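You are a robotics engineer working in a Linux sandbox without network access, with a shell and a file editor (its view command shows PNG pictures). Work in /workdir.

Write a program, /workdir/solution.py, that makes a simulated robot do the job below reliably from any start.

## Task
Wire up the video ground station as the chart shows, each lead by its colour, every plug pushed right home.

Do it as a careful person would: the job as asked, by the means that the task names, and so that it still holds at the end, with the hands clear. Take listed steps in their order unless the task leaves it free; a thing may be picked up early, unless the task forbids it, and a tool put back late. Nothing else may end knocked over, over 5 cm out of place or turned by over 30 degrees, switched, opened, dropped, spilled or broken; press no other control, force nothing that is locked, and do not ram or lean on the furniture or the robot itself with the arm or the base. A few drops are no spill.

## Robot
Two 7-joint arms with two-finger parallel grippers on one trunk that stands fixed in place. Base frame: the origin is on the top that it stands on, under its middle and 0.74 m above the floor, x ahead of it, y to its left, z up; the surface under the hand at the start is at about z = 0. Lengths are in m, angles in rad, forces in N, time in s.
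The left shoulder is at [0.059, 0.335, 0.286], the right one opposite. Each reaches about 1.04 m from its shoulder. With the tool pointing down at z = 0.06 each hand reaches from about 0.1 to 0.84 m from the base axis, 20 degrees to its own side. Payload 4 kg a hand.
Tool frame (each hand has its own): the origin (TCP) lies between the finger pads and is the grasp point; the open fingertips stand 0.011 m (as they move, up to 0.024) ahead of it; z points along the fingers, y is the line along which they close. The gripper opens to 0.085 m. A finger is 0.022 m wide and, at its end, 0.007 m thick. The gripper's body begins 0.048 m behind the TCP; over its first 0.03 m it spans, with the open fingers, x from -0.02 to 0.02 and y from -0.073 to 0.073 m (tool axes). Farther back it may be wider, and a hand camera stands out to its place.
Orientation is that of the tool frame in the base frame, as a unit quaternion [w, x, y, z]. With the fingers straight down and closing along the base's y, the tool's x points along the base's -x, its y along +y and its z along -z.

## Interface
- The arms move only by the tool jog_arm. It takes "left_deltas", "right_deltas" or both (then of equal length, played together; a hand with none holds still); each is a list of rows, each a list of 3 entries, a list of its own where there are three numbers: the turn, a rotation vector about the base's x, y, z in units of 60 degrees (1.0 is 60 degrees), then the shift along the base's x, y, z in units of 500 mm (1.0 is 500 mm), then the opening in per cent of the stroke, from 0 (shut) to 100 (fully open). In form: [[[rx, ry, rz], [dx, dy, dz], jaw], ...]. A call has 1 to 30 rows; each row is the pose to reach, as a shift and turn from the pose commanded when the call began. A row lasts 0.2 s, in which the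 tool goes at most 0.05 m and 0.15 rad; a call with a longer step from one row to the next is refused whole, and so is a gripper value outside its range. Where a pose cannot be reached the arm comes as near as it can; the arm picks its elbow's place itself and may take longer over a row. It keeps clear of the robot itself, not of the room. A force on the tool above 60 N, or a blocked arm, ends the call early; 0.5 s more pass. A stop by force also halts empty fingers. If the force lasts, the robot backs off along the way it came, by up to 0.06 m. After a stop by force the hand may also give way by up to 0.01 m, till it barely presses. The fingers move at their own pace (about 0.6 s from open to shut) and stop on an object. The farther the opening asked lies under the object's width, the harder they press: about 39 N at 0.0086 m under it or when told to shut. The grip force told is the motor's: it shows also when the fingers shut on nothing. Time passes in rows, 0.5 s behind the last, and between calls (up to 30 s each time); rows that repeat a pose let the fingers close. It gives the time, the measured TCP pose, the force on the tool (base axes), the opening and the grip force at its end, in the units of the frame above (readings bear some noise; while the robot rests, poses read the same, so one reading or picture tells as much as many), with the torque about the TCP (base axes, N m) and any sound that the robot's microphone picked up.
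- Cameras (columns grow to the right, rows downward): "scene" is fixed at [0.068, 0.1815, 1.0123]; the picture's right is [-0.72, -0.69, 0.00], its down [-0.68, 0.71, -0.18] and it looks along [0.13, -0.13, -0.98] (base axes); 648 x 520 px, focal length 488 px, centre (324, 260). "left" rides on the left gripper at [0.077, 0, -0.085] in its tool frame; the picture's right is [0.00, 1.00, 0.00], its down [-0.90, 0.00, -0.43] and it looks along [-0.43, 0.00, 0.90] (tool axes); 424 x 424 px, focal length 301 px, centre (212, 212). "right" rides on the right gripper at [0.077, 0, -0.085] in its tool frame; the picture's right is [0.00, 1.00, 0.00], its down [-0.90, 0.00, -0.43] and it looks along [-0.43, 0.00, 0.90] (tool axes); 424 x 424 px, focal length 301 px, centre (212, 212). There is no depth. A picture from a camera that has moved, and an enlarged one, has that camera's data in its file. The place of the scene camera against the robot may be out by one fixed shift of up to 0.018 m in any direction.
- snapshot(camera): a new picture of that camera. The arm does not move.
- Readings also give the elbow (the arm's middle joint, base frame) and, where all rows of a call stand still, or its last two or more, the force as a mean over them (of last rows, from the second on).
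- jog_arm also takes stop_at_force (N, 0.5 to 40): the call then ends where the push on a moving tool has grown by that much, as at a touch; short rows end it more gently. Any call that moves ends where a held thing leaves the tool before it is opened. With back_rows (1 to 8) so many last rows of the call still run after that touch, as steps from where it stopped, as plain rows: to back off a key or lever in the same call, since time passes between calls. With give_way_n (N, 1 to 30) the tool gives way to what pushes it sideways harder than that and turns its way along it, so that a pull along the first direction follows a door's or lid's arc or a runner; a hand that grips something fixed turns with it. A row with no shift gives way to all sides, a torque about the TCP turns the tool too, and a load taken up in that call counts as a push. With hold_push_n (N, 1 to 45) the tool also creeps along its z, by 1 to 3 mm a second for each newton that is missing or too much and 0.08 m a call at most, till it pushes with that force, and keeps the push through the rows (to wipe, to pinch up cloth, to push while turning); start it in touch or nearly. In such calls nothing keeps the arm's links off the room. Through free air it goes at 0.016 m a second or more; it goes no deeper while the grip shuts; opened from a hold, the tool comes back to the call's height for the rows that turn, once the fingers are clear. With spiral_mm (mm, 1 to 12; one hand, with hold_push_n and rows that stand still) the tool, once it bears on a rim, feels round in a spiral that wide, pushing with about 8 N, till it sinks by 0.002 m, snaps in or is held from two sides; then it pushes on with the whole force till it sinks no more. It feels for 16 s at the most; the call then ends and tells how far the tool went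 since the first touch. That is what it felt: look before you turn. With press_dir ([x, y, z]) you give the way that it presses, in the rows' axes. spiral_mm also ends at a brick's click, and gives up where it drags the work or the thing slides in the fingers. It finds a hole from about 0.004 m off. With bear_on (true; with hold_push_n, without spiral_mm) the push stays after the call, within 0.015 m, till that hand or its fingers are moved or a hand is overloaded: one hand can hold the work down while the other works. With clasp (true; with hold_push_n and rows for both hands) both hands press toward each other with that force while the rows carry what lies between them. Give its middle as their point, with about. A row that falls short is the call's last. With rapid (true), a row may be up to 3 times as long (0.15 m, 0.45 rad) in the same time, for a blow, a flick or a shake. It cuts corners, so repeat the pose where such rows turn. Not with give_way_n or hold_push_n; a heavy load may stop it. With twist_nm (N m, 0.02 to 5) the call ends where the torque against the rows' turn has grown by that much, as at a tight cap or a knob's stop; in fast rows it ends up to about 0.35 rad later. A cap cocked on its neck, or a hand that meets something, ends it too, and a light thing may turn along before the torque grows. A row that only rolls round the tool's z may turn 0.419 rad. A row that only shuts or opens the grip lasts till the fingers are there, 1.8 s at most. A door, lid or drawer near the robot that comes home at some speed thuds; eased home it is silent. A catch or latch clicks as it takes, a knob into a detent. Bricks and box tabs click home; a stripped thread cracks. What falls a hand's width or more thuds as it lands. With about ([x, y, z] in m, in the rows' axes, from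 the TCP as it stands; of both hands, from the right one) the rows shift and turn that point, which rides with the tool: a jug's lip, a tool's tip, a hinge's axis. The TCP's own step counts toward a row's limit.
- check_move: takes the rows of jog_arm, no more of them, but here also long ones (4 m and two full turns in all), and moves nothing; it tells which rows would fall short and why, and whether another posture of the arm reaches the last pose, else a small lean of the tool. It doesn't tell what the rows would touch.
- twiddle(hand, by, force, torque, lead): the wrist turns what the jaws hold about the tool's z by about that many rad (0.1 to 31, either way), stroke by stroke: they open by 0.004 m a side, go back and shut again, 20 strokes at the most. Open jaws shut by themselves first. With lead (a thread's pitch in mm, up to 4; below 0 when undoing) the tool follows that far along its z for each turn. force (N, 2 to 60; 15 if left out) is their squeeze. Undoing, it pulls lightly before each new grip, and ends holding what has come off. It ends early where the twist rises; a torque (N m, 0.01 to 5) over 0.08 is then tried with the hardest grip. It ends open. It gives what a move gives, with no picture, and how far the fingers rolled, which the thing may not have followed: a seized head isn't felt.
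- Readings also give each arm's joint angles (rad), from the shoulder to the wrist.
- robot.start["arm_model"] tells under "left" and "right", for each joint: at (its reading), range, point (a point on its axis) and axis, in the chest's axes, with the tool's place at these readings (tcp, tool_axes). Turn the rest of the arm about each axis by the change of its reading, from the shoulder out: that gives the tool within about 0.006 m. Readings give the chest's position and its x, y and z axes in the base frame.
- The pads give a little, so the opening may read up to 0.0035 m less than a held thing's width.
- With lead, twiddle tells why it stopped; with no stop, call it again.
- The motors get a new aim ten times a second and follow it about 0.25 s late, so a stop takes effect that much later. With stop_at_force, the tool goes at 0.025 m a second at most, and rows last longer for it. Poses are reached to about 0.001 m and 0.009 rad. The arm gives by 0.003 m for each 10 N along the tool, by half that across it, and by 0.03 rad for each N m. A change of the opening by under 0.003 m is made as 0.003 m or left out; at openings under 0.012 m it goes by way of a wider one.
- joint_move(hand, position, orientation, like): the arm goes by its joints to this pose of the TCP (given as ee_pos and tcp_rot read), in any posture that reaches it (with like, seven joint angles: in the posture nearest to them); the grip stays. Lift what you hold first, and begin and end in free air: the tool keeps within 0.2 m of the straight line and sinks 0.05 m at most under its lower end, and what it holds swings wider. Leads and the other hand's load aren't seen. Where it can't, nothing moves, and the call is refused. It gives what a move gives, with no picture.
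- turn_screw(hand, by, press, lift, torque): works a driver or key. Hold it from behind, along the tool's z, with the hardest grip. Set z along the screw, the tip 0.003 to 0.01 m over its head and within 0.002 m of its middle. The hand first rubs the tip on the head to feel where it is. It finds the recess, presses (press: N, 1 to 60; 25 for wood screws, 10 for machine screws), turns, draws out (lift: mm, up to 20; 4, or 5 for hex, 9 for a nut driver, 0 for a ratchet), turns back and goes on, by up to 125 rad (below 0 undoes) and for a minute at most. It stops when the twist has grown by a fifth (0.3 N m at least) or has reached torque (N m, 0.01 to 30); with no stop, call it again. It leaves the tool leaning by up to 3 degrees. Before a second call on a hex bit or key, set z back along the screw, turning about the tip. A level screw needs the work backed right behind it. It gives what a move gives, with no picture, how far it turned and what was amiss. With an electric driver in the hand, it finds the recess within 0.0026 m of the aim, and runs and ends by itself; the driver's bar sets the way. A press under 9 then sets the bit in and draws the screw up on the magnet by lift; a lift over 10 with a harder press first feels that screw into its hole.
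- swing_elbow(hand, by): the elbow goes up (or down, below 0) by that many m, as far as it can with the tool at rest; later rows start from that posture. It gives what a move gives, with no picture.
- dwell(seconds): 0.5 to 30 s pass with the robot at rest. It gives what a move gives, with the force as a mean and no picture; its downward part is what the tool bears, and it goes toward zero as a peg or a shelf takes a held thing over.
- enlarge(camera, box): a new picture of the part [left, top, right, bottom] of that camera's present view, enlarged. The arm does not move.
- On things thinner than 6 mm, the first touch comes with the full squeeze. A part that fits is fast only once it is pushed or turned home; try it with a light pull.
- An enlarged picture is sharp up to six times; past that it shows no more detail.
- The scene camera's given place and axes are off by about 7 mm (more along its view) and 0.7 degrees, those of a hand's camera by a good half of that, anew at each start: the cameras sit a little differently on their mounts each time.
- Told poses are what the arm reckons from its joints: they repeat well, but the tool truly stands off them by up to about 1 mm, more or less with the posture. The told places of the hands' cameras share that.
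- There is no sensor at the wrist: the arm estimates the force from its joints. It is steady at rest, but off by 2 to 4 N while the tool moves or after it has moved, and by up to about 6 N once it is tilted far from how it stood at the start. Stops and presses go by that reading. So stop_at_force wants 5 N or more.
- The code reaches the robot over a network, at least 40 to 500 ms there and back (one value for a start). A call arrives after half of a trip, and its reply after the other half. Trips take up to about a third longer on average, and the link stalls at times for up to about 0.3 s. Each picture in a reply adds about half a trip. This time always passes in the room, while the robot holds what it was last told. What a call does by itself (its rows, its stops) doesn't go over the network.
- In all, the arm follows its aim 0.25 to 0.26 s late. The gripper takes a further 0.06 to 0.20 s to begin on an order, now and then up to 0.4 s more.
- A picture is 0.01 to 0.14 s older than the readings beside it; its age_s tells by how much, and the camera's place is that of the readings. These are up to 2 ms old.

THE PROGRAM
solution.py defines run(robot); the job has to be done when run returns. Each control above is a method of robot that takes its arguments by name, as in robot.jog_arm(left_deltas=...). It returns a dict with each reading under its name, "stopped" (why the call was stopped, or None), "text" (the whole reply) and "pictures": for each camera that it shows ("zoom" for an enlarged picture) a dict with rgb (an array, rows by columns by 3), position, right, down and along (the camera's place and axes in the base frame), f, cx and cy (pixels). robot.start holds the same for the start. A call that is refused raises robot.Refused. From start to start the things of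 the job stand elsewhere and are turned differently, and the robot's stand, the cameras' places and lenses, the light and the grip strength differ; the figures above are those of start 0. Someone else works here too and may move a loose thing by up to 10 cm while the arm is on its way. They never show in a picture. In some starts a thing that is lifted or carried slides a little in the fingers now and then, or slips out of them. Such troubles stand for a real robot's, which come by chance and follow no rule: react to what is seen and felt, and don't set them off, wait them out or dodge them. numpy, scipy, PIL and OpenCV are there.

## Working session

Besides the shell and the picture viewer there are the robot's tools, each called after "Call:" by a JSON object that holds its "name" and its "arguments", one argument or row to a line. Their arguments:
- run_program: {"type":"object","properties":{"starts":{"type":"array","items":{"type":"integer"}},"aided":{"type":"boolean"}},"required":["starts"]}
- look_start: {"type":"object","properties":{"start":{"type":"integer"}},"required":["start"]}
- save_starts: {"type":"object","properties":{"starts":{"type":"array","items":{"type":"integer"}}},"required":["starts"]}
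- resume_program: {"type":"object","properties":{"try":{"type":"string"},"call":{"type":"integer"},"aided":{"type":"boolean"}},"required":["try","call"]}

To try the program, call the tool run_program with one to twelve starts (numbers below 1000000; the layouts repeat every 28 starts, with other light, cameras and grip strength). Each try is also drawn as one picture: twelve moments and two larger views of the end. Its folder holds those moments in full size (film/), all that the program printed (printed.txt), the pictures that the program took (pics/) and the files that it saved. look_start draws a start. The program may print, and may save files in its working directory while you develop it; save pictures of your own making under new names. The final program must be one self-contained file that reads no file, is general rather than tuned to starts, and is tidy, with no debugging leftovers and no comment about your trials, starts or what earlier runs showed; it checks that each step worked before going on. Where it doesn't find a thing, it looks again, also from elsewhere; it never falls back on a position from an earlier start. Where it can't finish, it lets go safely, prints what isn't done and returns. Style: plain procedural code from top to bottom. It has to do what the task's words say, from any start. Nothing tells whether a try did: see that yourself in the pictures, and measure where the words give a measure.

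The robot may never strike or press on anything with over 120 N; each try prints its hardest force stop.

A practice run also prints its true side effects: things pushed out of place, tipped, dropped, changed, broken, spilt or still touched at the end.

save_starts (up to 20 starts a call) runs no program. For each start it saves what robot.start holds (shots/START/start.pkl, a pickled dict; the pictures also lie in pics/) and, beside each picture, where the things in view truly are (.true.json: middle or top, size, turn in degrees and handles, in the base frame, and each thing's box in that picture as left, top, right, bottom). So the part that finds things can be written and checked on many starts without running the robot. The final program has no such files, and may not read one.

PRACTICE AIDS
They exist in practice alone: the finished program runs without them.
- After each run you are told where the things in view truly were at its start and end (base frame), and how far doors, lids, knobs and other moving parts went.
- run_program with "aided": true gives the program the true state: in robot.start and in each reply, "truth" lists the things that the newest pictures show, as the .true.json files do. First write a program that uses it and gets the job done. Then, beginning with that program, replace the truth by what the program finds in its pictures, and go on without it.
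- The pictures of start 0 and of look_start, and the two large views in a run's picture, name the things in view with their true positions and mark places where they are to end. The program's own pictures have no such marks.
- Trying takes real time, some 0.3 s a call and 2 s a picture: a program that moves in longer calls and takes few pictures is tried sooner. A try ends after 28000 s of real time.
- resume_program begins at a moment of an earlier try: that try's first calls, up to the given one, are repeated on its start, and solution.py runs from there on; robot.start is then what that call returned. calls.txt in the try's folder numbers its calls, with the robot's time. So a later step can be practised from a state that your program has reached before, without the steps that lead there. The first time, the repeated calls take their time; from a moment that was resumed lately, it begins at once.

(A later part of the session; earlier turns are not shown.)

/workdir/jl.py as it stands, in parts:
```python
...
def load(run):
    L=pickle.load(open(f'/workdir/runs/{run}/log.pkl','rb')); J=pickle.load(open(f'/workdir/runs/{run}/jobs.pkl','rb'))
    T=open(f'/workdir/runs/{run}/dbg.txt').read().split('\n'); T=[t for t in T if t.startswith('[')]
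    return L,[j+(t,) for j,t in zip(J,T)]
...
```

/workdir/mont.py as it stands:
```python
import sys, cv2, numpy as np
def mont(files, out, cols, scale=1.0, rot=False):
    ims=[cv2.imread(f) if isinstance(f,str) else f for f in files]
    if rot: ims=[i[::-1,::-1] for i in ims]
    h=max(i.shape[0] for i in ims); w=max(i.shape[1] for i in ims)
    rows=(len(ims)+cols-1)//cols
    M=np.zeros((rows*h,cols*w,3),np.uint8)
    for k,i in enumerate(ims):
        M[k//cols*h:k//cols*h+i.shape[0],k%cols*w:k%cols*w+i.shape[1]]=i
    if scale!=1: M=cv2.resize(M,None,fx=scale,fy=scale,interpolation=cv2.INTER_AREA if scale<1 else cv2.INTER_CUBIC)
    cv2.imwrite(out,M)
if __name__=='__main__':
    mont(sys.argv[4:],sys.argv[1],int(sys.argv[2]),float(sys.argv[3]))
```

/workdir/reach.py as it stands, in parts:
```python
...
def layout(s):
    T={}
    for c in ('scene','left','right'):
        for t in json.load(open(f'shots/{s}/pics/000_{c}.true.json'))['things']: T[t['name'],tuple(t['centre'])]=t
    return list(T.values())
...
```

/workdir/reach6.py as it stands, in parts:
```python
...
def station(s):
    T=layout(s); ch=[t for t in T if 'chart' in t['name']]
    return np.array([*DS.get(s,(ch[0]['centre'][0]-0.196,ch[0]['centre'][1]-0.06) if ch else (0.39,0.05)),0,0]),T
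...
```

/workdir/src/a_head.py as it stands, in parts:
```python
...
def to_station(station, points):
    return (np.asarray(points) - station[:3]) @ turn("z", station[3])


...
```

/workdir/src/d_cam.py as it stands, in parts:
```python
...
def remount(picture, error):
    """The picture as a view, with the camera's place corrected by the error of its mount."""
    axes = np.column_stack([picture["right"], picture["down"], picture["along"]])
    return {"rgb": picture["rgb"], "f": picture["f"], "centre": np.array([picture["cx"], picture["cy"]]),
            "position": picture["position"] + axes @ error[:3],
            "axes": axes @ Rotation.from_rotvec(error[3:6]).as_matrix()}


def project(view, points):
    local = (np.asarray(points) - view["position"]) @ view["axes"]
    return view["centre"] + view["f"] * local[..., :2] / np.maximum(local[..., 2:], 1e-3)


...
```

```bash
cd /workdir && cat src/d_cam.py src/e_plug.py
```

```text
# ---------------------------------------------------------------- pictures

def remount(picture, error):
    """The picture as a view, with the camera's place corrected by the error of its mount."""
    axes = np.column_stack([picture["right"], picture["down"], picture["along"]])
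    return {"rgb": picture["rgb"], "f": picture["f"], "centre": np.array([picture["cx"], picture["cy"]]),
            "position": picture["position"] + axes @ error[:3],
            "axes": axes @ Rotation.from_rotvec(error[3:6]).as_matrix()}


def project(view, points):
    local = (np.asarray(points) - view["position"]) @ view["axes"]
    return view["centre"] + view["f"] * local[..., :2] / np.maximum(local[..., 2:], 1e-3)


def sample(view, image, points, outside=0):
    """An image's values where a two-dimensional array of points appears in the view."""
    pixels = (project(view, points) - 0.5).astype(np.float32)
    return cv2.remap(image, pixels[..., 0], pixels[..., 1], cv2.INTER_LINEAR, borderValue=outside)


def grid(origin, across, down, columns, rows):
    return origin + np.arange(columns)[:, None] * across + np.arange(rows)[:, None, None] * down


def raw_picture(job):
    return job["robot"].snapshot(camera=job["hand"])["pictures"][job["hand"]]


def as_view(job, picture):
    return dict(remount(picture, job["mounts"][job["hand"]]), table=job["cameras"][job["hand"]]["table"])


def look(job):
    return as_view(job, raw_picture(job))


def look_closely(job, point, radius):
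    """An enlarged view of what lies within the radius round the point."""
    pose = measured(job)
    local = (point - pose[:3]) @ tool_axes(pose)
    camera = job["cameras"][job["hand"]]
    size = camera["rgb"].shape[0]
    half = np.clip(camera["f"] * radius / np.linalg.norm(local - camera["position"]), size / 12, size / 2)
    centre = np.clip(project(camera, local), half, size - half)
    box = [int(value) for value in np.r_[centre - half, centre - half + int(2 * half)]]
    box[2:] = [box[0] + int(2 * half), box[1] + int(2 * half)]
    return as_view(job, job["robot"].enlarge(camera=job["hand"], box=box)["pictures"]["zoom"])


def table_colour(job, views):
    """The usual colour of the table in front of the station."""
    points = grid(np.array([-0.25, -0.3, 0]), np.array([0.004, 0, 0]), np.array([0, 0.004, 0]), 58, 170)
    colours = np.vstack([sample(view, view["rgb"], to_base(job["station"], points)).reshape(-1, 3) for view in views])
    return np.median(colours[colours.min(1) > 15], 0)


# ---------------------------------------------------------------- the station

def socket_match(view, station, index, reach):
    """Where a socket appears near its expected place, and how well it matches."""
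    pitch = 0.0003
    half = 36 if index in VIDEO_SOCKETS else 18
    radius = np.hypot(*np.mgrid[-half:half + 1, -half:half + 1]) * pitch
    side = half + int(reach / pitch)
    corner = SOCKETS[index] + np.array([0, 1, 1]) * side * pitch
    face = grid(corner, np.array([0, -pitch, 0]), np.array([0, 0, -pitch]), 2 * side + 1, 2 * side + 1)
    patch = sample(view, view["rgb"].astype(np.float32), to_base(station, face))
    if index in VIDEO_SOCKETS:
        image, shape = patch[..., 1] - patch[..., 2], (radius < 0.008) & (radius > 0.0025)
    else:
        image, shape = patch.mean(2), np.abs(radius - 0.0036) < 0.0005
    scores = cv2.matchTemplate(image, cv2.GaussianBlur(shape.astype(np.float32), (0, 0), 2), cv2.TM_CCOEFF_NORMED)
    _, score, _, (column, row) = cv2.minMaxLoc(scores)
    inside = 0 < min(row, column) and max(row, column) < len(scores) - 1
    return project(view, to_base(station, face[row + half, column + half])), score * inside


def socket_sightings(view, station, reach):
    """(socket, pixel) for each socket that is plainly seen."""
    sightings = []
    for index, pixel in enumerate(project(view, to_base(station, SOCKETS))):
        if np.all(np.abs(pixel - view["centre"]) < view["centre"] - 15):
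            pixel, score = socket_match(view, station, index, reach)
            if score > (0.8 if index in VIDEO_SOCKETS else 0.62):
                sightings.append((index, pixel))
    return sightings


def guess_station(view):
    """The station pose that puts its four yellow video sockets on yellow spots of the view."""
    rgb = view["rgb"].astype(np.float32)
    yellow = np.minimum(rgb[..., 0], rgb[..., 1]) - rgb[..., 2]
    spots = np.sqrt(np.maximum(cv2.GaussianBlur(yellow, (0, 0), 2.5) - cv2.GaussianBlur(yellow, (0, 0), 8), 0))
    origins = grid(np.array([0.26, -0.15, 0.0]), np.array([0.002, 0, 0]), np.array([0, 0.002, 0]), 150, 200)
    guesses = []
    for yaw in np.arange(-0.2, 0.201, 0.01):
        score = sum(sample(view, spots, origins + turn("z", yaw) @ SOCKETS[index]) for index in VIDEO_SOCKETS)
        guesses.append((score.max(), np.r_[origins[np.unravel_index(score.argmax(), score.shape)], yaw]))
    guesses.sort(key=lambda guess: -guess[0])
    return max((station for _, station in guesses[:12]), key=lambda station: len(socket_sightings(view, station, 0.005)))


def adjust(pictures, station, reach):
    """Fit the camera's mount and the station's pose to the sockets in the pictures; also how many fit."""
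    values = np.r_[np.zeros(6), station]
    for reach in (reach, 0.004):
        seen = [socket_sightings(remount(picture, values), values[6:], reach) for picture in pictures]

        def residuals(values):
            sockets = to_base(values[6:], SOCKETS)
            errors = [project(remount(picture, values), sockets[index]) - pixel
                      for picture, sightings in zip(pictures, seen) for index, pixel in sightings]
            priors = np.r_[values[:3] / 0.012, values[3:6] / 0.02, values[8] / 0.001, (values[6:] - station) / 0.1]
            return np.concatenate([priors] + errors)

        fit = least_squares(residuals, values, loss="soft_l1", f_scale=0.5, x_scale=0.001)
        values = fit.x
    return values[:6], values[6:], int((np.linalg.norm(fit.fun[11:].reshape(-1, 2), axis=1) < 1.2).sum())


def find_station(job):
    """Look ahead from above the table's near edge until the row of sockets is recognised."""
    for y in (0.1, -0.05, 0.2):
        paths = [[aim(np.array([0.41, y, 0.05]), 0.44, 0.38, 0.0, tilt)] for tilt in (0.35, 0.25, 0.15)]
        if begin_path(job, paths, [0, 0.3, 0.6]) is None:
            continue
        picture = raw_picture(job)
        _, station, count = adjust([picture], guess_station(remount(picture, np.zeros(6))), 0.006)
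        if count >= 4:
            job["station"] = station
            return
    raise Trouble("the ground station was not found")


def calibrate(job, hand):
    """Measure the station and the camera's mount with this hand, from several directions."""
    station, pictures = job["station"], []
    side = 1 if hand == "left" else -1
    for y, yaw, distance in ((0.15, 0.0, 0.24), (0.05, 0.65, 0.27), (0.05, -0.6, 0.27), (-0.1, 0.0, 0.26),
                             (0.1, 0.3, 0.3), (0.0, -0.3, 0.3), (0.2, 0.0, 0.34)):
        options = list(itertools.product((0.35, 0.2, 0.05), (0.0, -0.06 * side, -0.12 * side)))
        paths = [[aim(to_base(station, [0, y + aside, 0.048]), distance, 0.38, station[3] + yaw, tilt)]
                 for tilt, aside in options]
        if begin_path(job, paths, [2 * (0.35 - tilt) + 4 * abs(aside) for tilt, aside in options], [hand]) is not None:
            pictures.append(raw_picture(job))
        if len(pictures) >= 4:
            mount, fitted, count = adjust(pictures, station, 0.012)
            if count >= 14:
                job["mounts"][hand], job["stations"][hand], job["station"] = mount, fitted, fitted
                pose = measured(job)
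                camera = remount(pictures[-1], mount)
                camera["position"] = (camera["position"] - pose[:3]) @ tool_axes(pose)
                camera["axes"] = tool_axes(pose).T @ camera["axes"]
                camera["table"] = table_colour(job, [remount(picture, mount) for picture in pictures])
                job["cameras"][hand] = camera
                return
    raise Trouble("the " + hand + " camera could not make out the sockets")


def set_up(job):
    """Park the left arm, find the station and calibrate both hands on it."""
    rows = [[[0, 0, 0], [0, 0, 0], OPEN]]
    note(job, job["robot"].jog_arm(left_deltas=rows, right_deltas=rows))
    park(job)
    job["hand"] = "right"
    find_station(job)
    for hand in ("right", "left"):
        calibrate(job, hand)


def new_job(robot):
    job = {"robot": robot, "model": robot.start["arm_model"], "chest": np.array(robot.start["chest position"]),
           "hand": "left", "pose": np.zeros(6), "jaw": OPEN, "mounts": {}, "cameras": {}, "stations": {},
           "station": np.array([0.36, 0.1, 0.0, 0.0]), "seated": {}, "doubt": False, "retreat": [],
           "dice": np.random.default_rng(0)}
    note(job, robot.start)
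    return job


# ---------------------------------------------------------------- plugs
# A plug is (centre of its body, axes), with x along the pin.

def plug_at(centre, yaw):
    return np.array(centre, float), turn("z", yaw)


def heading(plug):
    """The plug's yaw, and its pitch with nose up above zero."""
    along = plug[1][:, 0]
    return np.arctan2(along[1], along[0]), np.arcsin(along[2])


def on_plug(plug, points):
    return plug[0] + np.asarray(points) @ plug[1].T


def hidden(job, view, points):
    """Whether the fingers, the station, the room or the robot's foot stand between the camera and each point."""
    right, down = np.moveaxis(project(view, points) - view["centre"], -1, 0) / view["f"]
    towards = view["position"] - points
    towards /= towards[..., 2:]
    blocked = [free_space(job, points + towards * rise) < (0.005 if rise == 0.04 else 0.001)
               for rise in (0, 0.007, 0.04, 0.075, 0.15, 0.19)]
    blocked.append(to_station(job["station"], points)[..., 0] > 0.09)
    return np.any(blocked, 0) | (down > 0.11) & (np.abs(right) < 0.1 + 0.75 * down)


def lead_maps(view):
    """For each lead, an image that is near 1 where it has that lead's colour and near 0 on the table."""
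    logs = np.log(cv2.GaussianBlur(view["rgb"].astype(np.float32), (0, 0), 0.6) + 4) - np.log(view["table"] + 4).astype(np.float32)
    light = np.log(view["rgb"].max(2).astype(np.float32) + 4)
    small = cv2.resize(view["rgb"].max(2), None, fx=0.25, fy=0.25, interpolation=cv2.INTER_AREA)
    window = 2 * int(view["f"] / 60) + 1
    light -= np.log(cv2.resize(cv2.medianBlur(small, window), light.shape[::-1]).astype(np.float32) + 4)
    tint = np.dstack([logs[..., 0] - logs[..., 1], logs[..., 1] - logs[..., 2], 0.7 * np.maximum(light, 0)])
    tints = np.array(list(LEAD_TINTS.values()), np.float32)
    lengths = np.linalg.norm(tints, axis=1)
    share = tint @ tints.T / lengths
    best = (share == share.max(2, keepdims=True)) & (share > 0.8 * np.linalg.norm(tint, axis=2, keepdims=True))
    maps = np.clip((share / lengths - 0.2) / 0.4, 0, 1) * best * (view["rgb"].max(2, keepdims=True) > 45)
    return {colour: np.ascontiguousarray(maps[..., k]) for k, colour in enumerate(LEAD_TINTS)}


def plug_kernel(yaw, pitch):
    """Weights that give 1 on a plug's outline from above and far less on a cable or a broad patch."""
    y, x = np.mgrid[-0.033:0.0331:pitch, -0.033:0.0331:pitch]
    along, across = x * np.cos(yaw) + y * np.sin(yaw), np.abs(y * np.cos(yaw) - x * np.sin(yaw))
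    parts = (((np.abs(along) < 0.013) & (across < 0.0055), 0.8),
             ((np.abs(along + 0.021) < 0.005) & (across < 0.0025), 0.2),
             ((np.abs(along + 0.004) < 0.02) & (np.abs(across - 0.013) < 0.003), -0.7),
             ((np.abs(along - 0.025) < 0.005) & (across < 0.006), -0.25),
             ((np.abs(along + 0.023) < 0.003) & (np.abs(across - 0.008) < 0.002), -0.1))
    return sum(part * weight / part.sum() for part, weight in parts).astype(np.float32)


def spot_plugs(job, view, colour, centre, half):
    """(score, plug) for whatever looks like a loose plug of this colour in a square of the table, best first."""
    pitch = 0.0015
    size = int(2 * half / pitch)
    points = grid(np.r_[centre[:2] - half, 0.007], np.array([pitch, 0, 0]), np.array([0, pitch, 0]), size, size)
    image = sample(view, lead_maps(view)[colour], points)
    image[image > 0] *= ~hidden(job, view, points[image > 0])
    yaws = np.linspace(-np.pi, np.pi, 32, endpoint=False)
    scores = np.array([cv2.filter2D(image, -1, plug_kernel(yaw, pitch), borderType=cv2.BORDER_CONSTANT) for yaw in yaws])
    best, found = scores.max(0), []
    while best.max() > 0.42 and len(found) < 6:
        row, column = np.unravel_index(best.argmax(), best.shape)
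        plug = plug_at(np.r_[points[row, column, :2], 0.006], yaws[scores[:, row, column].argmax()])
        found.append((best.max(), plug))
        best[np.linalg.norm((points - plug[0]) @ plug[1] / [0.028, 0.011, 1], axis=2) < 1] = 0
    return found


def plug_shape():
    """Points on the rounded body and on the cone behind it, in the plug's frame."""
    ball = np.array([p for p in itertools.product((0, 0.5, 1), repeat=3) if max(p) == 1])
    ball = 0.002 * ball / np.linalg.norm(ball, axis=1, keepdims=True)
    body = np.vstack([(ball + [0.012, 0.004, 0.004]) * signs for signs in itertools.product((-1, 1), repeat=3)])
    angles = np.linspace(0, 2 * np.pi, 24, endpoint=False)
    cone = np.vstack([np.column_stack([np.full(24, x), radius * np.cos(angles), radius * np.sin(angles)])
                      for x, radius in ((-0.014, CONE[0]), (-0.023, CONE[1]))])
    return body, cone


def outline(view, plug):
    """Points of the plug (in its frame) that lie on its outline in the view, and the outward directions there."""
    scale = view["f"] / np.linalg.norm(plug[0] - view["position"])
    hulls, points, normals = [], [], []
    for part in plug_shape():
        pixels = project(view, on_plug(plug, part)).astype(np.float32)
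        order = cv2.convexHull(pixels, returnPoints=False)[:, 0]
        order = np.r_[order, order[0]]
        hulls.append(pixels[order[:-1]])
        sides = np.diff(pixels[order], axis=0)
        run = np.r_[0, np.cumsum(np.linalg.norm(sides, axis=1))]
        places = np.arange(0, run[-1], 0.0008 * scale)
        side = sides[np.searchsorted(run, places, "right") - 1]
        points.append(np.column_stack([np.interp(places, run, values) for values in part[order].T]))
        normals.append(side[:, ::-1] * [1, -1] / np.linalg.norm(side, axis=1, keepdims=True))
    points, normals = np.vstack(points), np.vstack(normals)
    beyond = project(view, on_plug(plug, points)) + normals * 0.0008 * scale
    keep = np.all([[cv2.pointPolygonTest(hull, pixel, False) < 0 for pixel in beyond.tolist()] for hull in hulls], 0)
    for x, radius in ((-0.026, 0.0032), (0.018, 0.0036)):
        keep &= np.linalg.norm(beyond - project(view, on_plug(plug, [x, 0, 0])), axis=1) > radius * scale
    return points[keep], normals[keep], scale


def find_edges(view, image, plug, reach):
    """Along the outline's normals, where the image falls off most steeply, and how much to trust each place."""
    points, normals, scale = outline(view, plug)
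    steps = np.arange(-reach, reach + 1e-6, 0.00005)
    rays = project(view, on_plug(plug, points))[:, None] + normals[:, None] * steps[:, None] * scale
    pixels = (rays - 0.5).astype(np.float32)
    profiles = cv2.remap(image, pixels[..., 0], pixels[..., 1], cv2.INTER_LINEAR, borderMode=cv2.BORDER_REPLICATE)
    fall = -np.gradient(cv2.GaussianBlur(profiles, (0, 1), 3), axis=1)
    best = (fall * np.exp(-0.5 * (steps / reach) ** 2)).argmax(1)
    strength = fall[np.arange(len(best)), best]
    trust = np.clip(strength / (0.4 * np.percentile(strength, 75) + 1e-6), 0, 1) * (np.abs(steps[best]) < 0.9 * reach)
    return points, normals / scale, rays[np.arange(len(best)), best], trust


def fit_plug(views, colour, guess, spread, reach=0.004):
    """Fit the plug's outline to the views. The spread tells how far it may shift and turn (in its own axes)
    from the guess. Gives the plug and, for each view, the share of its outline that was found."""
    images = [(view["rgb"] / view["table"] @ LEAD_CONTRASTS[colour]).astype(np.float32) for view in views]
    spread = np.r_[spread, 0.0003, np.full(2 * len(views), 0.0002 if len(views) > 1 else 1e-6)]

    def placed(values):
        change = values * spread
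        return on_plug(guess, change[:3]), guess[1] @ Rotation.from_rotvec(change[3:6]).as_matrix()

    def misses(values):
        plug, swell, nudges = placed(values), values[6] * spread[6], (values * spread)[7:].reshape(-1, 2)
        return [((project(view, on_plug(plug, points) + view["axes"][:, :2] @ nudge) - pixels) * normals).sum(1) + swell
                for view, nudge, (points, normals, pixels, _) in zip(views, nudges, edges)]

    values = np.zeros(len(spread))
    for reach in (reach, 0.7 * reach, 0.002, 0.0012, 0.001):
        edges = [find_edges(view, image, placed(values), reach) for view, image in zip(views, images)]
        trust = np.concatenate([edge[3] for edge in edges])
        for _ in range(4):
            miss = np.concatenate(misses(values))
            slopes = np.column_stack([np.concatenate(misses(values + step)) - miss for step in 0.01 * np.eye(len(values))]) / 0.01
            weighted = slopes.T * trust / (1 + (miss / (0.2 * reach)) ** 2) / 0.0005 ** 2
            values = values - np.linalg.solve(weighted @ slopes + np.eye(len(values)), weighted @ miss + values)
    return placed(values), [np.mean((np.abs(miss) < 0.0004) & (edge[3] > 0.5)) for miss, edge in zip(misses(values), edges)]
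```

```bash
cd /workdir && cat src/f_find.py src/z_dev.py; cat sm.sh sh.sh sub.py; ls; ls runs
```

```text
# ---------------------------------------------------------------- finding plugs

def overlook(job, x, y):
    """Bring a camera high above this place in front of the station. False if no hand gets there."""
    options = list(itertools.product((0.0, 0.4, -0.4), (0.0, -0.2), (0.0, 0.2, -0.2)))
    paths = [[aim(to_base(job["station"], [x, y, 0]), 0.39, 0.13, *angles)] for angles in options]
    return begin_path(job, paths, np.abs(options) @ [0.4, 1, 1]) is not None


def search(job, colour, wanted):
    """Look round until so many loose plugs of this colour are plainly seen. Gives (score, plug), the best first."""
    found = []
    for x, y in SURVEY_PLACES:
        if not overlook(job, x, y):
            continue
        view = look(job)
        if (x, y) == SURVEY_PLACES[0]:
            job["overview"] = view
        found = sorted(found + spot_plugs(job, view, colour, view["position"] + [0.06, 0, 0], 0.27), key=lambda entry: -entry[0])
        found = [(score, plug) for k, (score, plug) in enumerate(found)
                 if all(np.linalg.norm(plug[0] - other[0]) > 0.012 for _, other in found[:k])]
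        dbg(job, 'search', colour, (x, y), [(round(s, 2), to_station(job['station'], p[0])[:2], round(heading(p)[0], 2)) for s, p in found[:4]])
        if sum(score > 0.8 for score, _ in found) >= wanted:
            break
    return found


def measure(job, colour, rough):
    """Look at a plug closely from three sides. Gives it (None if it isn't made out) and the cables round it."""
    options = list(itertools.product((0.0, 0.4, -0.4), (0.0, -0.2, -0.4, 0.2), (0.0, 0.25, -0.25, 0.5, -0.5)))
    paths = [[moved(aim(rough[0], 0.33, 0.17, *angles), turn("z", angles[0]) @ offset)
              for offset in ([0.04, 0.09, 0], [-0.07, 0, 0], [0.04, -0.09, 0])] for angles in options]
    index = begin_path(job, paths, np.abs(options) @ [0.4, 1, 1])
    if index is None:
        return None, None
    views = [look_closely(job, rough[0], 0.05)]
    for pose in paths[index][1:]:
        travel(job, pose)
        views.append(look_closely(job, rough[0], 0.05))
    guesses = [plug for _, plug in spot_plugs(job, views[1], colour, rough[0], 0.05)[:2]] + [rough]
    best, best_share = None, 0.0
    for guess, flip, rise in itertools.product(guesses, (0, np.pi), (0, 0.008)):
        guess = plug_at(guess[0] + rise * UP, heading(guess)[0] + flip)
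        plug, shares = fit_plug(views, colour, guess, [0.01, 0.01, 0.006, 0.15, 0.15, 0.3])
        share = np.mean(shares) - np.linalg.norm(plug[0] - rough[0]) * 3
        if share > best_share:
            best, best_share = plug, share
    dbg(job, 'measure', colour, job['hand'], round(best_share, 2), best and (best[0], np.degrees(heading(best))), truth=best)
    return (best, stray_cables(views, colour, best)) if best_share > 0.6 else (None, None)


def stray_cables(views, colour, plug):
    """Points round the plug where all views agree that a lead is, the plug itself left out."""
    x, y, z = np.meshgrid(np.arange(-0.046, 0.046, 0.002), np.arange(-0.025, 0.026, 0.002), np.arange(0.001, 0.056, 0.002))
    points = plug[0] * [1, 1, 0] + np.stack([x, y, z], -1).reshape(len(x), -1, 3) @ turn("z", heading(plug)[0]).T
    covered, coloured = [], []
    for view in views:
        mask = np.zeros(view["rgb"].shape[:2], np.uint8)
        for part in plug_shape():
            cv2.fillConvexPoly(mask, cv2.convexHull(project(view, on_plug(plug, part)).astype(np.int32)), 1)
        covered.append(sample(view, cv2.dilate(mask, np.ones((9, 9), np.uint8)), points) > 0)
        coloured.append({name: sample(view, image, points) > 0.5 for name, image in lead_maps(view).items()})
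    covered, below = np.array(covered), points[..., 2] < plug[0][2] + 0.005
    taken = np.zeros(points.shape[:2], bool)
    for name in WIRING:
        seen = np.array([maps[name] for maps in coloured])
        if name == colour:
            taken |= (seen | covered).all(0) & (covered.sum(0) <= 1)
        else:
            taken |= (seen | covered & below).all(0) & seen.any(0)
    return points[taken]


def clutter(cables, pose):
    """How many of the points lie in the fingers' way to this pose, or between them."""
    local = (cables - pose[:3]) @ tool_axes(pose)
    return int(((np.abs(local[:, :2]) < [0.013, 0.0182]).all(1) & (local[:, 2] < FINGERTIP - 0.001)).sum())


def trace_cable(view, colour, plug):
    """Follow the cable from a plug's tail; gives (point, direction, length so far) along it."""
    image = cv2.GaussianBlur(lead_maps(view)[colour], (0, 0), 1.0)
    point, yaw = np.r_[on_plug(plug, [-0.022, 0, 0])[:2], 0.002], heading(plug)[0] + np.pi
    found, gap = [], 0
    for k in range(1, 45):
        yaws = yaw + np.linspace(-0.5, 0.5, 21)
        ways = np.column_stack([np.cos(yaws), np.sin(yaws), 0 * yaws])
        scores = sample(view, image, point + ways[:, None] * np.arange(0.003, 0.0125, 0.001)[:, None]).mean(1)
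        best = (scores - 0.15 * np.abs(yaws - yaw)).argmax()
        point, yaw = point + 0.005 * ways[best], yaws[best]
        gap = 0 if scores[best] > 0.25 else gap + 1
        if gap > 3:
            break
        if not gap:
            found.append((point, yaw, 0.022 + 0.005 * k))
    return found


def free_places(job, colour, wish, radius):
    """Clear places on the table near the wish and within the lead's length, the best first (station frame)."""
    places = grid(np.array([-0.26, -0.33, 0.002]), np.array([0.003, 0, 0]), np.array([0, 0.003, 0]), 75, 220)
    view = job["overview"]
    taken = sample(view, np.max(list(lead_maps(view).values()), 0), to_base(job["station"], places), 1) > 0.4
    room = 0.003 * cv2.distanceTransform((~taken).astype(np.uint8), cv2.DIST_L2, 3)
    distance = np.linalg.norm((places - wish)[..., :2], axis=2)
    merit = np.minimum(room, 0.04) - 0.1 * distance
    merit[(distance > radius) | (np.abs(places[..., 0] + 0.145) > 0.065) | (np.abs(places[..., 1] + 0.01) > 0.27)] = -1
    for index in job["seated"].keys() & WIRING[colour]:
        merit[np.linalg.norm(places - SOCKETS[index], axis=2) > CABLE_LENGTHS[colour] - 0.06] = -1
    found = []
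    while merit.max() > -1 and len(found) < 10:
        found.append(places[np.unravel_index(merit.argmax(), merit.shape)] * [1, 1, 0])
        merit[np.linalg.norm(places - found[-1], axis=2) < 0.03] = -1
    return found


def under_loop(job, plug, colours):
    """Whether a plug lies where one of these leads hangs once it is plugged in."""
    x, y, _ = to_station(job["station"], plug[0])
    spans = [SOCKETS[list(WIRING[colour]), 1] for colour in colours]
    return x > -0.17 and any(span.min() - 0.03 < y < span.max() + 0.03 for span in spans)


def check_sockets(job):
    """Look closely at each plug that was put in and forget those that have come out.
    Gives (socket, plug) for those that stand proud or askew."""
    faults = []
    for group in ((0, 1, 2), (3, 4, 5, 6), (7, 8, 9)):
        filled = [index for index in group if index in job["seated"]]
        y = SOCKETS[list(group), 1].mean()
        if filled and not any(overlook(job, -0.1, y * share) for share in (1.0, 0.7, 0.3)):
            raise Trouble("no hand gets a view of the sockets")
        for index in filled:
            home = plug_at(to_base(job["station"], SOCKETS[index] - [0.014, 0, 0]), job["station"][3])
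            view = look_closely(job, home[0], 0.035)
            plug, (share,) = max((fit_plug([view], job["seated"][index], (on_plug(home, [out, 0, 0]), home[1]),
                                           [0.004, 0.002, 0.0003, 0.3, 0.02, 0.15]) for out in (0.0, -0.006)),
                                 key=lambda fit: fit[1][0])
            out, skew = (home[0] - plug[0]) @ home[1][:, 0], wrap(heading(plug)[0] - job["station"][3])
            dbg(job, 'check', index, round(share, 2), round(1000 * out, 1), round(np.degrees(skew), 1), truth=plug)
            top = on_plug(plug, grid(np.array([-0.011, -0.003, 0.006]), np.array([0.002, 0, 0]), np.array([0, 0.002, 0]), 12, 4))
            if share < 0.5 or sample(view, lead_maps(view)[job["seated"][index]], top).mean() < 0.6:
                del job["seated"][index]
            elif out > 0.003 or abs(skew) > 0.1:
                faults.append((index, plug))
    job["doubt"] = False
    return faults




import pickle as _pk, time as _tm
np.set_printoptions(precision=3, suppress=True, linewidth=250, legacy='1.25')
_out = []
class _Log:
    def __init__(s, r):
        s.r, s.start, s.Refused, s.n, s.log, s.truth = r, r.start, r.Refused, 0, [], []
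        s.keep('start', {}, r.start)
    def keep(s, name, kw, rep):
        rep = dict(rep)
        if rep.get('pictures'):
            s.truth = rep.get('truth') or []
            rep['pictures'] = {k: {a: (cv2.imencode('.png', b, [16, 1])[1] if a == 'rgb' else b) for a, b in p.items()} for k, p in rep['pictures'].items()}
        s.log.append((name, kw, rep))
    def __getattr__(s, name):
        def call(**kw):
            s.n += 1
            try: rep = getattr(s.r, name)(**kw)
            except s.r.Refused as e:
                s.log.append((name, kw, {'refused': str(e)})); _out.append('   REFUSED %d %s %s' % (s.n, name, e)); raise
            s.keep(name, kw, rep)
            if rep.get('heard') and 'snap' not in str(rep.get('heard')) or rep.get('stopped') and 'stop_at_force' not in kw:
                _out.append('   # %d %s %s | %s' % (s.n, name, rep.get('heard'), (rep.get('stopped') or '')[:110]))
            return rep
        return call
_run = run
_jobs = []
def dbg(job, *a, truth=None):
    s = '[%d] ' % job['robot'].n + ' '.join(str(x) for x in a).replace('array', '')
    T = [t for t in job['robot'].truth if 'plug' in t['name']]
    if truth is not None and T:
        t = min(T, key=lambda t: np.linalg.norm(truth[0] - t['centre']))
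        e = 1000 * ((truth[0] - t['centre']) @ truth[1] + [0.0025 * ('video' in t['name']), 0, 0])
        s += ' ERR %s yaw %.1f pitch %.1f (tilt %s)' % (e.round(1), np.degrees(wrap(heading(truth)[0] - np.radians(t.get('yaw', 0) + 90))), np.degrees(heading(truth)[1]), t.get('tilt'))
    _out.append(s)
    _jobs.append((job['robot'].n, a[0], {k: (dict(v) if isinstance(v, dict) else v) for k, v in job.items() if k in ('hand', 'seated', 'station', 'stations', 'mounts', 'pose', 'joints', 'hold')}, {h: c['table'] for h, c in job['cameras'].items()}, truth))
def run(robot):
    L = _Log(robot); t = _tm.time()
    try: _run(L)
    finally:
        print('real time', round(_tm.time() - t), 'calls', L.n, 'troubles', sum('TROUBLE' in s for s in _out))
        _pk.dump(L.log, open('log.pkl', 'wb')); _pk.dump(_jobs, open('jobs.pkl', 'wb')); open('dbg.txt', 'w').write('\n'.join(_out) + '\n')
for r in runs/$1; do r=$(basename $r); echo == $r; bash sh.sh $r | grep -e '#' -e TROUBLE -e 'plug_in' -e 'shift' -e drag -e 'push.*None' | sed -E 's/[][(),]//g; s/ None False//; s/\x27//g; s/ +/ /g; s/plug_in/in/' | cut -c1-${2:-130} | head -${3:-40}; done
grep -v -e clutter -e '] down' -e eased -e opened -e '] hover' -e '] shut 0.012 ' -e 'fell short' runs/$1/dbg.txt | sed -E 's/\(([0-9.]+), \(\[ *([^]]*)\]\), ([-0-9.]+)\)/\1@\2/g; s/  +/ /g; s/([0-9]\.[0-9]{3})[0-9]+/\1/g' | awk '/search/{print substr($0,1,100);next}{print substr($0,1,170)}'
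def sub(f,a,b,n=None):
    f='/workdir/src/'+f; s=open(f).read(); assert a in s,(f,a)
    assert n or s.count(a)==1,(f,a,s.count(a)); open(f,'w').write(s.replace(a,b))
def swap(f,a,b,new):
    s=open('/workdir/src/'+f).read(); i=s.index(a); j=s.index(b,i+1); open('/workdir/src/'+f,'w').write(s[:i]+new+s[j:])
D.pkl
__pycache__
build.sh
calls.py
data.py
dev.py
e0.pkl
ev1.py
ev2.py
ev3.py
ev4.py
ev5.py
ik0.py
jl.py
lg.py
lib0.py
m1.py
m2.py
m3.py
mont.py
pics
reach.py
reach2.py
reach3.py
reach4.py
reach5.py
reach6.py
runs
sh.sh
shots
sim0.py
sm.sh
solution.py
src
src_013
start0
sub.py
t1.py
top.py
v
vw.py
003_start0
004_start0
005_start0
006_start0
007_start0
008_start0
009_start0
010_start10
010_start14
010_start26
011_start104
011_start131
011_start190
011_start246
011_start26
011_start33
011_start4
011_start67
012_start0
012_start17
012_start3
012_start7
013_start0
013_start10
013_start13
013_start17
013_start24
013_start26
013_start4
013_start7
014_start0
014_start26
014_start4
014_start7
```

```bash
cd /workdir && ls runs/014_start26 runs/014_start26/film; cat top.py | head -60; cat reach6.py | head -30; cat jl.py
```

```text
runs/014_start26:
calls.txt
dbg.txt
film
film.png
jobs.pkl
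log.pkl
pics
printed.txt
solution.py

runs/014_start26/film:
00_0s.png
01_59s.png
02_93s.png
03_151s.png
04_211s.png
05_341s.png
06_479s.png
07_707s.png
08_826s.png
09_1026s.png
10_1203s.png
11_1437s.png
from sim0 import *
from mont import mont
import json
from reach import layout,DS
ims=[]
for s in map(int,sys.argv[1:]):
    st=pickle.load(open(f'shots/{s}/start.pkl','rb')); T=layout(s)
    ch=[t for t in T if 'chart' in t['name']]
    S=np.array([*DS.get(s,(ch[0]['centre'][0]-0.196,ch[0]['centre'][1]-0.06) if ch else (0.39,0.05)),0,0])
    P=grid(np.array([0.03,0.45,0.003]),np.array([0,-0.0015,0]),np.array([-0.0015,0,0]),560,270)
    im=np.zeros((270,560,3),np.uint8)
    for c in ('scene','left','right'):
        v=remount(st['pictures'][c],np.zeros(6)); a=sample(v,v['rgb'],to_base(S,P))
        ok=a.max(2)>50; im[ok]=a[ok]
    im=np.ascontiguousarray(im)
    for y in SOCKETS[:,1]: cv2.circle(im,(int((0.45-y)/0.0015),20),3,(255,0,255),-1)
    for t in T:
        if 'plug' in t['name']:
            p=to_station(S,t['centre']); cv2.circle(im,(int((0.45-p[1])/0.0015),int((0.03-p[0])/0.0015)),4,(0,255,255),1)
    cv2.putText(im,f'{s} {S[:2].round(2)}',(4,260),0,0.6,(255,255,255),1); ims.append(im)
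mont(ims,'/workdir/v/a.png',3,1.0)
from reach5 import *
from reach import layout,tplug,DS
from multiprocessing import Pool
def station(s):
    T=layout(s); ch=[t for t in T if 'chart' in t['name']]
    return np.array([*DS.get(s,(ch[0]['centre'][0]-0.196,ch[0]['centre'][1]-0.06) if ch else (0.39,0.05)),0,0]),T
def feas(P):
    P=np.array(P); ok=np.zeros(len(P),int)
    for b,hand in enumerate(HANDS):
        J,w=postures(job,hand,P[:,0]); k=strain(job,hand,J,0.018)<1 if len(J) else []
        if not np.any(k): continue
        J,w=J[k],w[k]; ok[w[path_strain(job,hand,J,P[w])<1]]|=1<<b
    return ok
def one(a):
    st,col,i,land,plug,H=a
    job['station']=st; base=plugging_paths(job,plug,NO,i); ok=feas(base[0])
    if not ok.any(): return None
    rng=np.random.default_rng(0); P=[];V=[]
    x,y,_=to_station(st,plug[0])
    for n in range(300):
        k=rng.choice(np.flatnonzero(ok)); p=base[0][k]; hold=hold_of(plug,p[2])
        v=rng.uniform([-1.4,0,-0.6]*2,[1.4,0.8,0.6]*2); V.append(v)
        def at(pl,yaw,tilt,roll): return holding(job,(hold[0],tilt),np.array(pl)+turn('z',yaw)@[0.05,0,0],roll,yaw)
        P.append(p[:4]+[p[0],at([np.clip(x,-0.17,-0.11),np.clip(y,-0.25,0.3),H],*v[:3]),at([land[0]+0.025,land[1],H],*v[3:]),at([land[0]-0.06,land[1],H-0.1],*v[3:])]+p[5:])
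    return np.array(V),feas(P)
if __name__=='__main__':
  col,i,land,H={'y':('yellow',1,(-0.1,0.19),0.33),'w':('white',6,(-0.11,0.1),0.34),'r':('red',5,(-0.11,0.24),0.54)}[sys.argv[1]]
  C=[]
  for s in range(0,28,2):
    st,T=station(s); P=sorted([tplug(t) for t in T if 'plug' in t['name'] and col in t['name']],key=lambda p:abs(p[0][1]))
from sim0 import *
from mont import *
import glob,sim0
def load(run):
    L=pickle.load(open(f'/workdir/runs/{run}/log.pkl','rb')); J=pickle.load(open(f'/workdir/runs/{run}/jobs.pkl','rb'))
    T=open(f'/workdir/runs/{run}/dbg.txt').read().split('\n'); T=[t for t in T if t.startswith('[')]
    return L,[j+(t,) for j,t in zip(J,T)]
def view_at(L,n,j,tables,back=0):
    while not L[n][2].get('pictures') or back>0:
        back-=bool(L[n][2].get('pictures')); n-=1
    p=dict(list(L[n][2]['pictures'].values())[0]); p['rgb']=cv2.imdecode(p['rgb'],1)
    return dict(remount(p,j['mounts'][j['hand']]),table=tables[j['hand']],truth=L[n][2].get('truth'))
def tplug(t):
    a=turn('z',np.radians(t['yaw']+90))@turn('y',-np.radians(t['tilt']-90)); p=(np.array(t['centre']),a)
    return on_plug(p,[-0.0025*('video' in t['name']),0,0]),a
def nearest(v,p):
    t=min([t for t in v['truth'] if 'plug' in t['name']],key=lambda t:np.linalg.norm(p[0]-t['centre'])); return t
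def draw(v,plug,im=None,c=(255,0,0)):
    im=v['rgb'][:,:,::-1].copy() if im is None else im; P,N,s=outline(v,plug)
    for u in project(v,on_plug(plug,P)): cv2.circle(im,tuple((u*16-8).astype(int)),12,c,-1,cv2.LINE_AA,4)
    return im
def allruns(pat): return [d.split('/')[-1] for d in sorted(glob.glob('/workdir/runs/'+pat))]
```

View /workdir/start0/pics/000_scene.png

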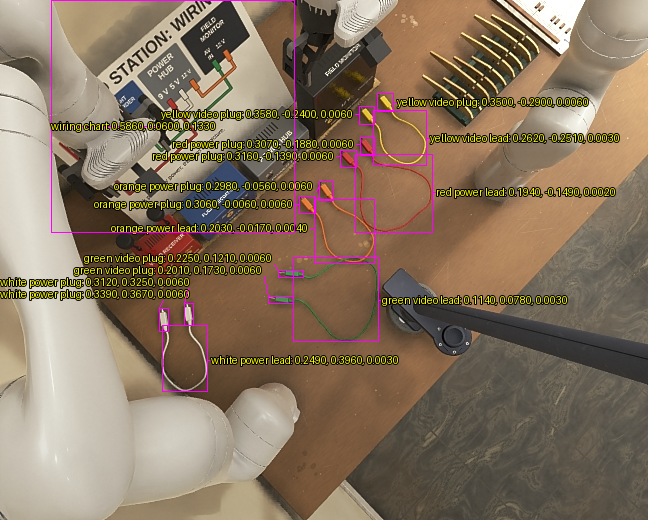

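```bash
cd /workdir && ls shots | tr '\n' ' '; cat > chart.py <<'EOF'
from sim0 import *
from mont import mont
from reach import layout
import json
ims=[]
for s in range(28):
    st=pickle.load(open(f'shots/{s}/start.pkl','rb')); T=layout(s)
    ch=[t for t in T if 'chart' in t['name']]
    if s==0: print(ch)
    v=remount(st['pictures']['scene'],np.zeros(6))
    if not ch: print('no chart',s); continue
    c=np.array(ch[0]['centre'])
    u=project(v,c).astype(int)
    im=cv2.warpAffine(v['rgb'],cv2.getRotationMatrix2D((float(u[0]),float(u[1])),-44,1.0)+np.array([[0,0,150-u[0]],[0,0,75-u[1]]]),(300,150))
    im=np.ascontiguousarray(im); cv2.putText(im,str(s),(4,20),0,0.6,(255,0,255),2); ims.append(im)
mont(ims,'/workdir/v/a.png',5,1.0)
EOF
python chart.py
```

```text
0 1 10 11 12 13 14 15 16 17 18 19 2 20 21 22 23 24 25 26 27 3 4 5 6 7 8 9 [{'name': 'wiring chart', 'centre': [0.586, 0.06, 0.133], 'size': [0.42, 0.193, 0.265], 'yaw': -90.0, 'tilt': 0, 'foot_top_z': [0.0, 0.265], 'box': [183, 210, 424, 424]}]
```

View /workdir/v/a.png

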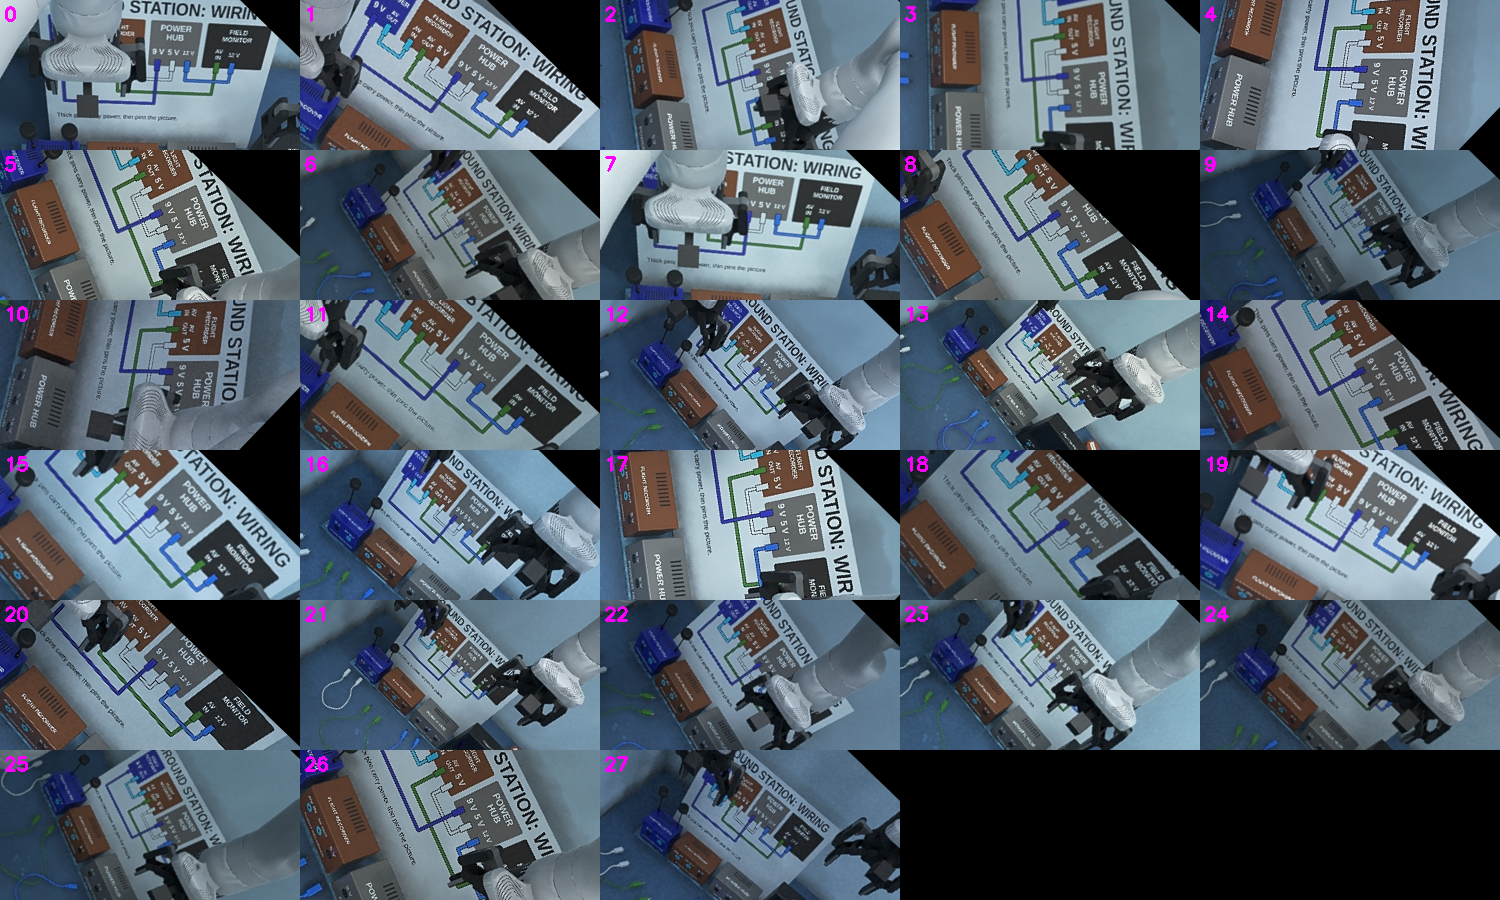

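```bash
cd /workdir && cat > lay.py <<'EOF'
from reach6 import *
for s in range(28):
    st,T=station(s); out=[]
    for c in ('white','green','orange','red','yellow'):
        P=sorted([(to_station(st,t['centre']),t['yaw']) for t in T if 'plug' in t['name'] and c in t['name']],key=lambda p:-p[0][1])
        out.append(c[0]+' '+' '.join('%4d,%4d'%(1000*p[0],1000*p[1]) for p,y in P).ljust(19))
    print('%2d %.2f %.2f'%(s,st[0],st[1]),' | '.join(out))
EOF
python lay.py; python top.py 2 4 12 13 22 26
```

```text
 0 0.39 0.00 w  -50, 367  -77, 325 | g -188, 173 -164, 121 | o  -83,  -6  -91, -56 | r  -73,-139  -82,-188 | y  -31,-240  -39,-290
 1 0.44 0.00 w -163, 360 -159, 311 | g -136, 199 -138, 149 | o  -27,  21  -45, -25 | r -103, -76 -106,-126 | y -158,-241 -154,-291
 2 0.39 0.00 w  -13, 402   -8, 353 | g  -82, 197  -83, 147 | o  -89,  80 -106,  33 | r  -93, -42  -64, -83 | y                    
 3 0.44 0.05 w  -71, 400  -50, 354 | g -104, 218 -118, 169 | o  -56, 119  -56,  68 | r  -91,-111  -94,-161 | y  -51,-243  -34,-290
 4 0.39 0.00 w -102, 392  -82, 346 | g -128, 182 -122, 132 | o -104,  19  -74, -12 | r  -33, -64  -30,-114 | y  -53,-165  -72,-211
 5 0.39 0.00 w  -75, 304  -66, 250 | g  -59, 201  -43, 153 | o  -87,  71  -77,  20 | r -105,-125  -97,-175 | y  -49,-302  -41,-351
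 6 0.44 0.05 w -142, 341 -126, 294 | g -140, 185 -137, 135 | o  -59,  77  -76,  30 | r  -61, -56  -41,-103 | y -109,-275  -83,-317
 7 0.39 0.00 w -124, 385 -121, 335 | g  -75, 152  -90, 104 | o  -94,  34 -112, -24 | r -111, -61  -93,-107 | y  -63,-233  -62,-283
 8 0.44 0.05 w -110, 333  -86, 290 | g -101, 151  -93, 100 | o  -91,  -8  -93, -58 | r -110,-132  -86,-175 | y -124,-260 -120,-310
 9 0.39 0.05 w  -76, 321  -88, 273 | g  -96, 170  -82, 122 | o  -96,  23 -105, -24 | r -112, -68 -137,-111 | y  -34,-197  -45,-245
10 0.39 0.00 w   49, 397   36, 349 | g  -55, 191  -48, 143 | o  -88,  38  -89, -12 | r  -73,-117  -85,-165 | y  -77,-304  -62,-352
11 0.44 0.00 w  -64, 308  -33, 268 | g  -84, 194  -65, 147 | o  -36,  33  -29, -18 | r  -42,-159  -65,-203 | y  -33,-278  -63,-319
12 0.44 0.05 w -101, 379 -104, 329 | g  -61, 164  -82, 120 | o  -80, -11  -56, -55 | r  -43,-115  -38,-165 | y -104,-204 -108,-254
13 0.39 0.00 w -119, 402 -129, 353 | g  -36, 220  -45, 171 | o  -69,  34  -65, -16 | r  -82, -71 -103,-113 | y -191,-127 -192,-177
14 0.44 0.10 w  -42, 303  -64, 258 | g -125, 149 -114, 100 | o  -31,  95  -48,  47 | r  -67, -75  -40,-118 | y  -98,-243  -72,-284
15 0.39 0.00 w -102, 388 -119, 341 | g  -75, 199  -51, 155 | o  -45,  37  -76,  -8 | r  -86, -98 -110,-144 | y  -40,-258  -64,-302
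16 0.44 0.00 w  -78, 346 -101, 302 | g  -80, 227  -68, 179 | o  -59,  98  -79,  49 | r  -44, -78  -72,-121 | y -105,-224  -89,-271
17 0.39 0.00 w  -24, 379  -45, 333 | g  -67, 235  -50, 188 | o  -93,  91  -95,  41 | r  -94,-102 -108,-149 | y -108,-265  -98,-314
18 0.39 0.00 w  -27, 395  -32, 346 | g  -90, 190  -96, 140 | o  -80,  77  -79,  27 | r  -29, -59  -52,-103 | y -153,-247 -175,-292
19 0.39 0.00 w  -22, 411  -18, 361 | g -133, 194 -167, 128 | o  -44,  46  -62,   1 | r  -57, -94  -51,-144 | y  -51,-263  -67,-310
20 0.39 0.00 w  -58, 330  -77, 282 | g  -31, 234  -43, 183 | o  -74, 132  -76,  75 | r  -85, -46 -112, -88 | y  -91,-191  -85,-240
21 0.39 0.00 w  -38, 305  -29, 256 | g  -82, 162  -81, 112 | o  -48,  12  -35, -36 | r  -77,-111  -92,-159 | y -115,-245 -104,-293
22 0.39 0.10 w -115, 329 -120, 280 | g  -36, 162  -65, 121 | o  -70,  -3  -91, -47 | r -118, -96 -131,-145 | y  -69,-202  -85,-249
23 0.44 0.05 w  -44, 328  -42, 278 | g  -77, 218  -55, 173 | o -106,  12 -117, -36 | r -102,-115  -94,-164 | y  -64,-294  -82,-339
24 0.39 0.00 w  -30, 368  -30, 318 | g -115, 166  -97, 119 | o  -73,  73 -103,   8 | r  -56, -80  -52,-130 | y  -67,-289  -90,-334
25 0.44 0.10 w   21, 391   30, 341 | g  -59, 218  -31, 177 | o  -41,   1  -61, -46 | r -148, -61 -134,-109 | y  -67,-222  -90,-266
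26 0.34 0.05 w    5, 401   15, 352 | g -127, 201 -102, 157 | o  -39,  89  -31,  38 | r  -41, -16  -25, -63 | y  -65,-198  -38,-240
27 0.44 0.00 w  -87, 321 -111, 278 | g -135, 206 -161, 159 | o  -55,  31  -29, -12 | r  -45, -89  -51,-140 | y  -44,-232  -61,-279
```

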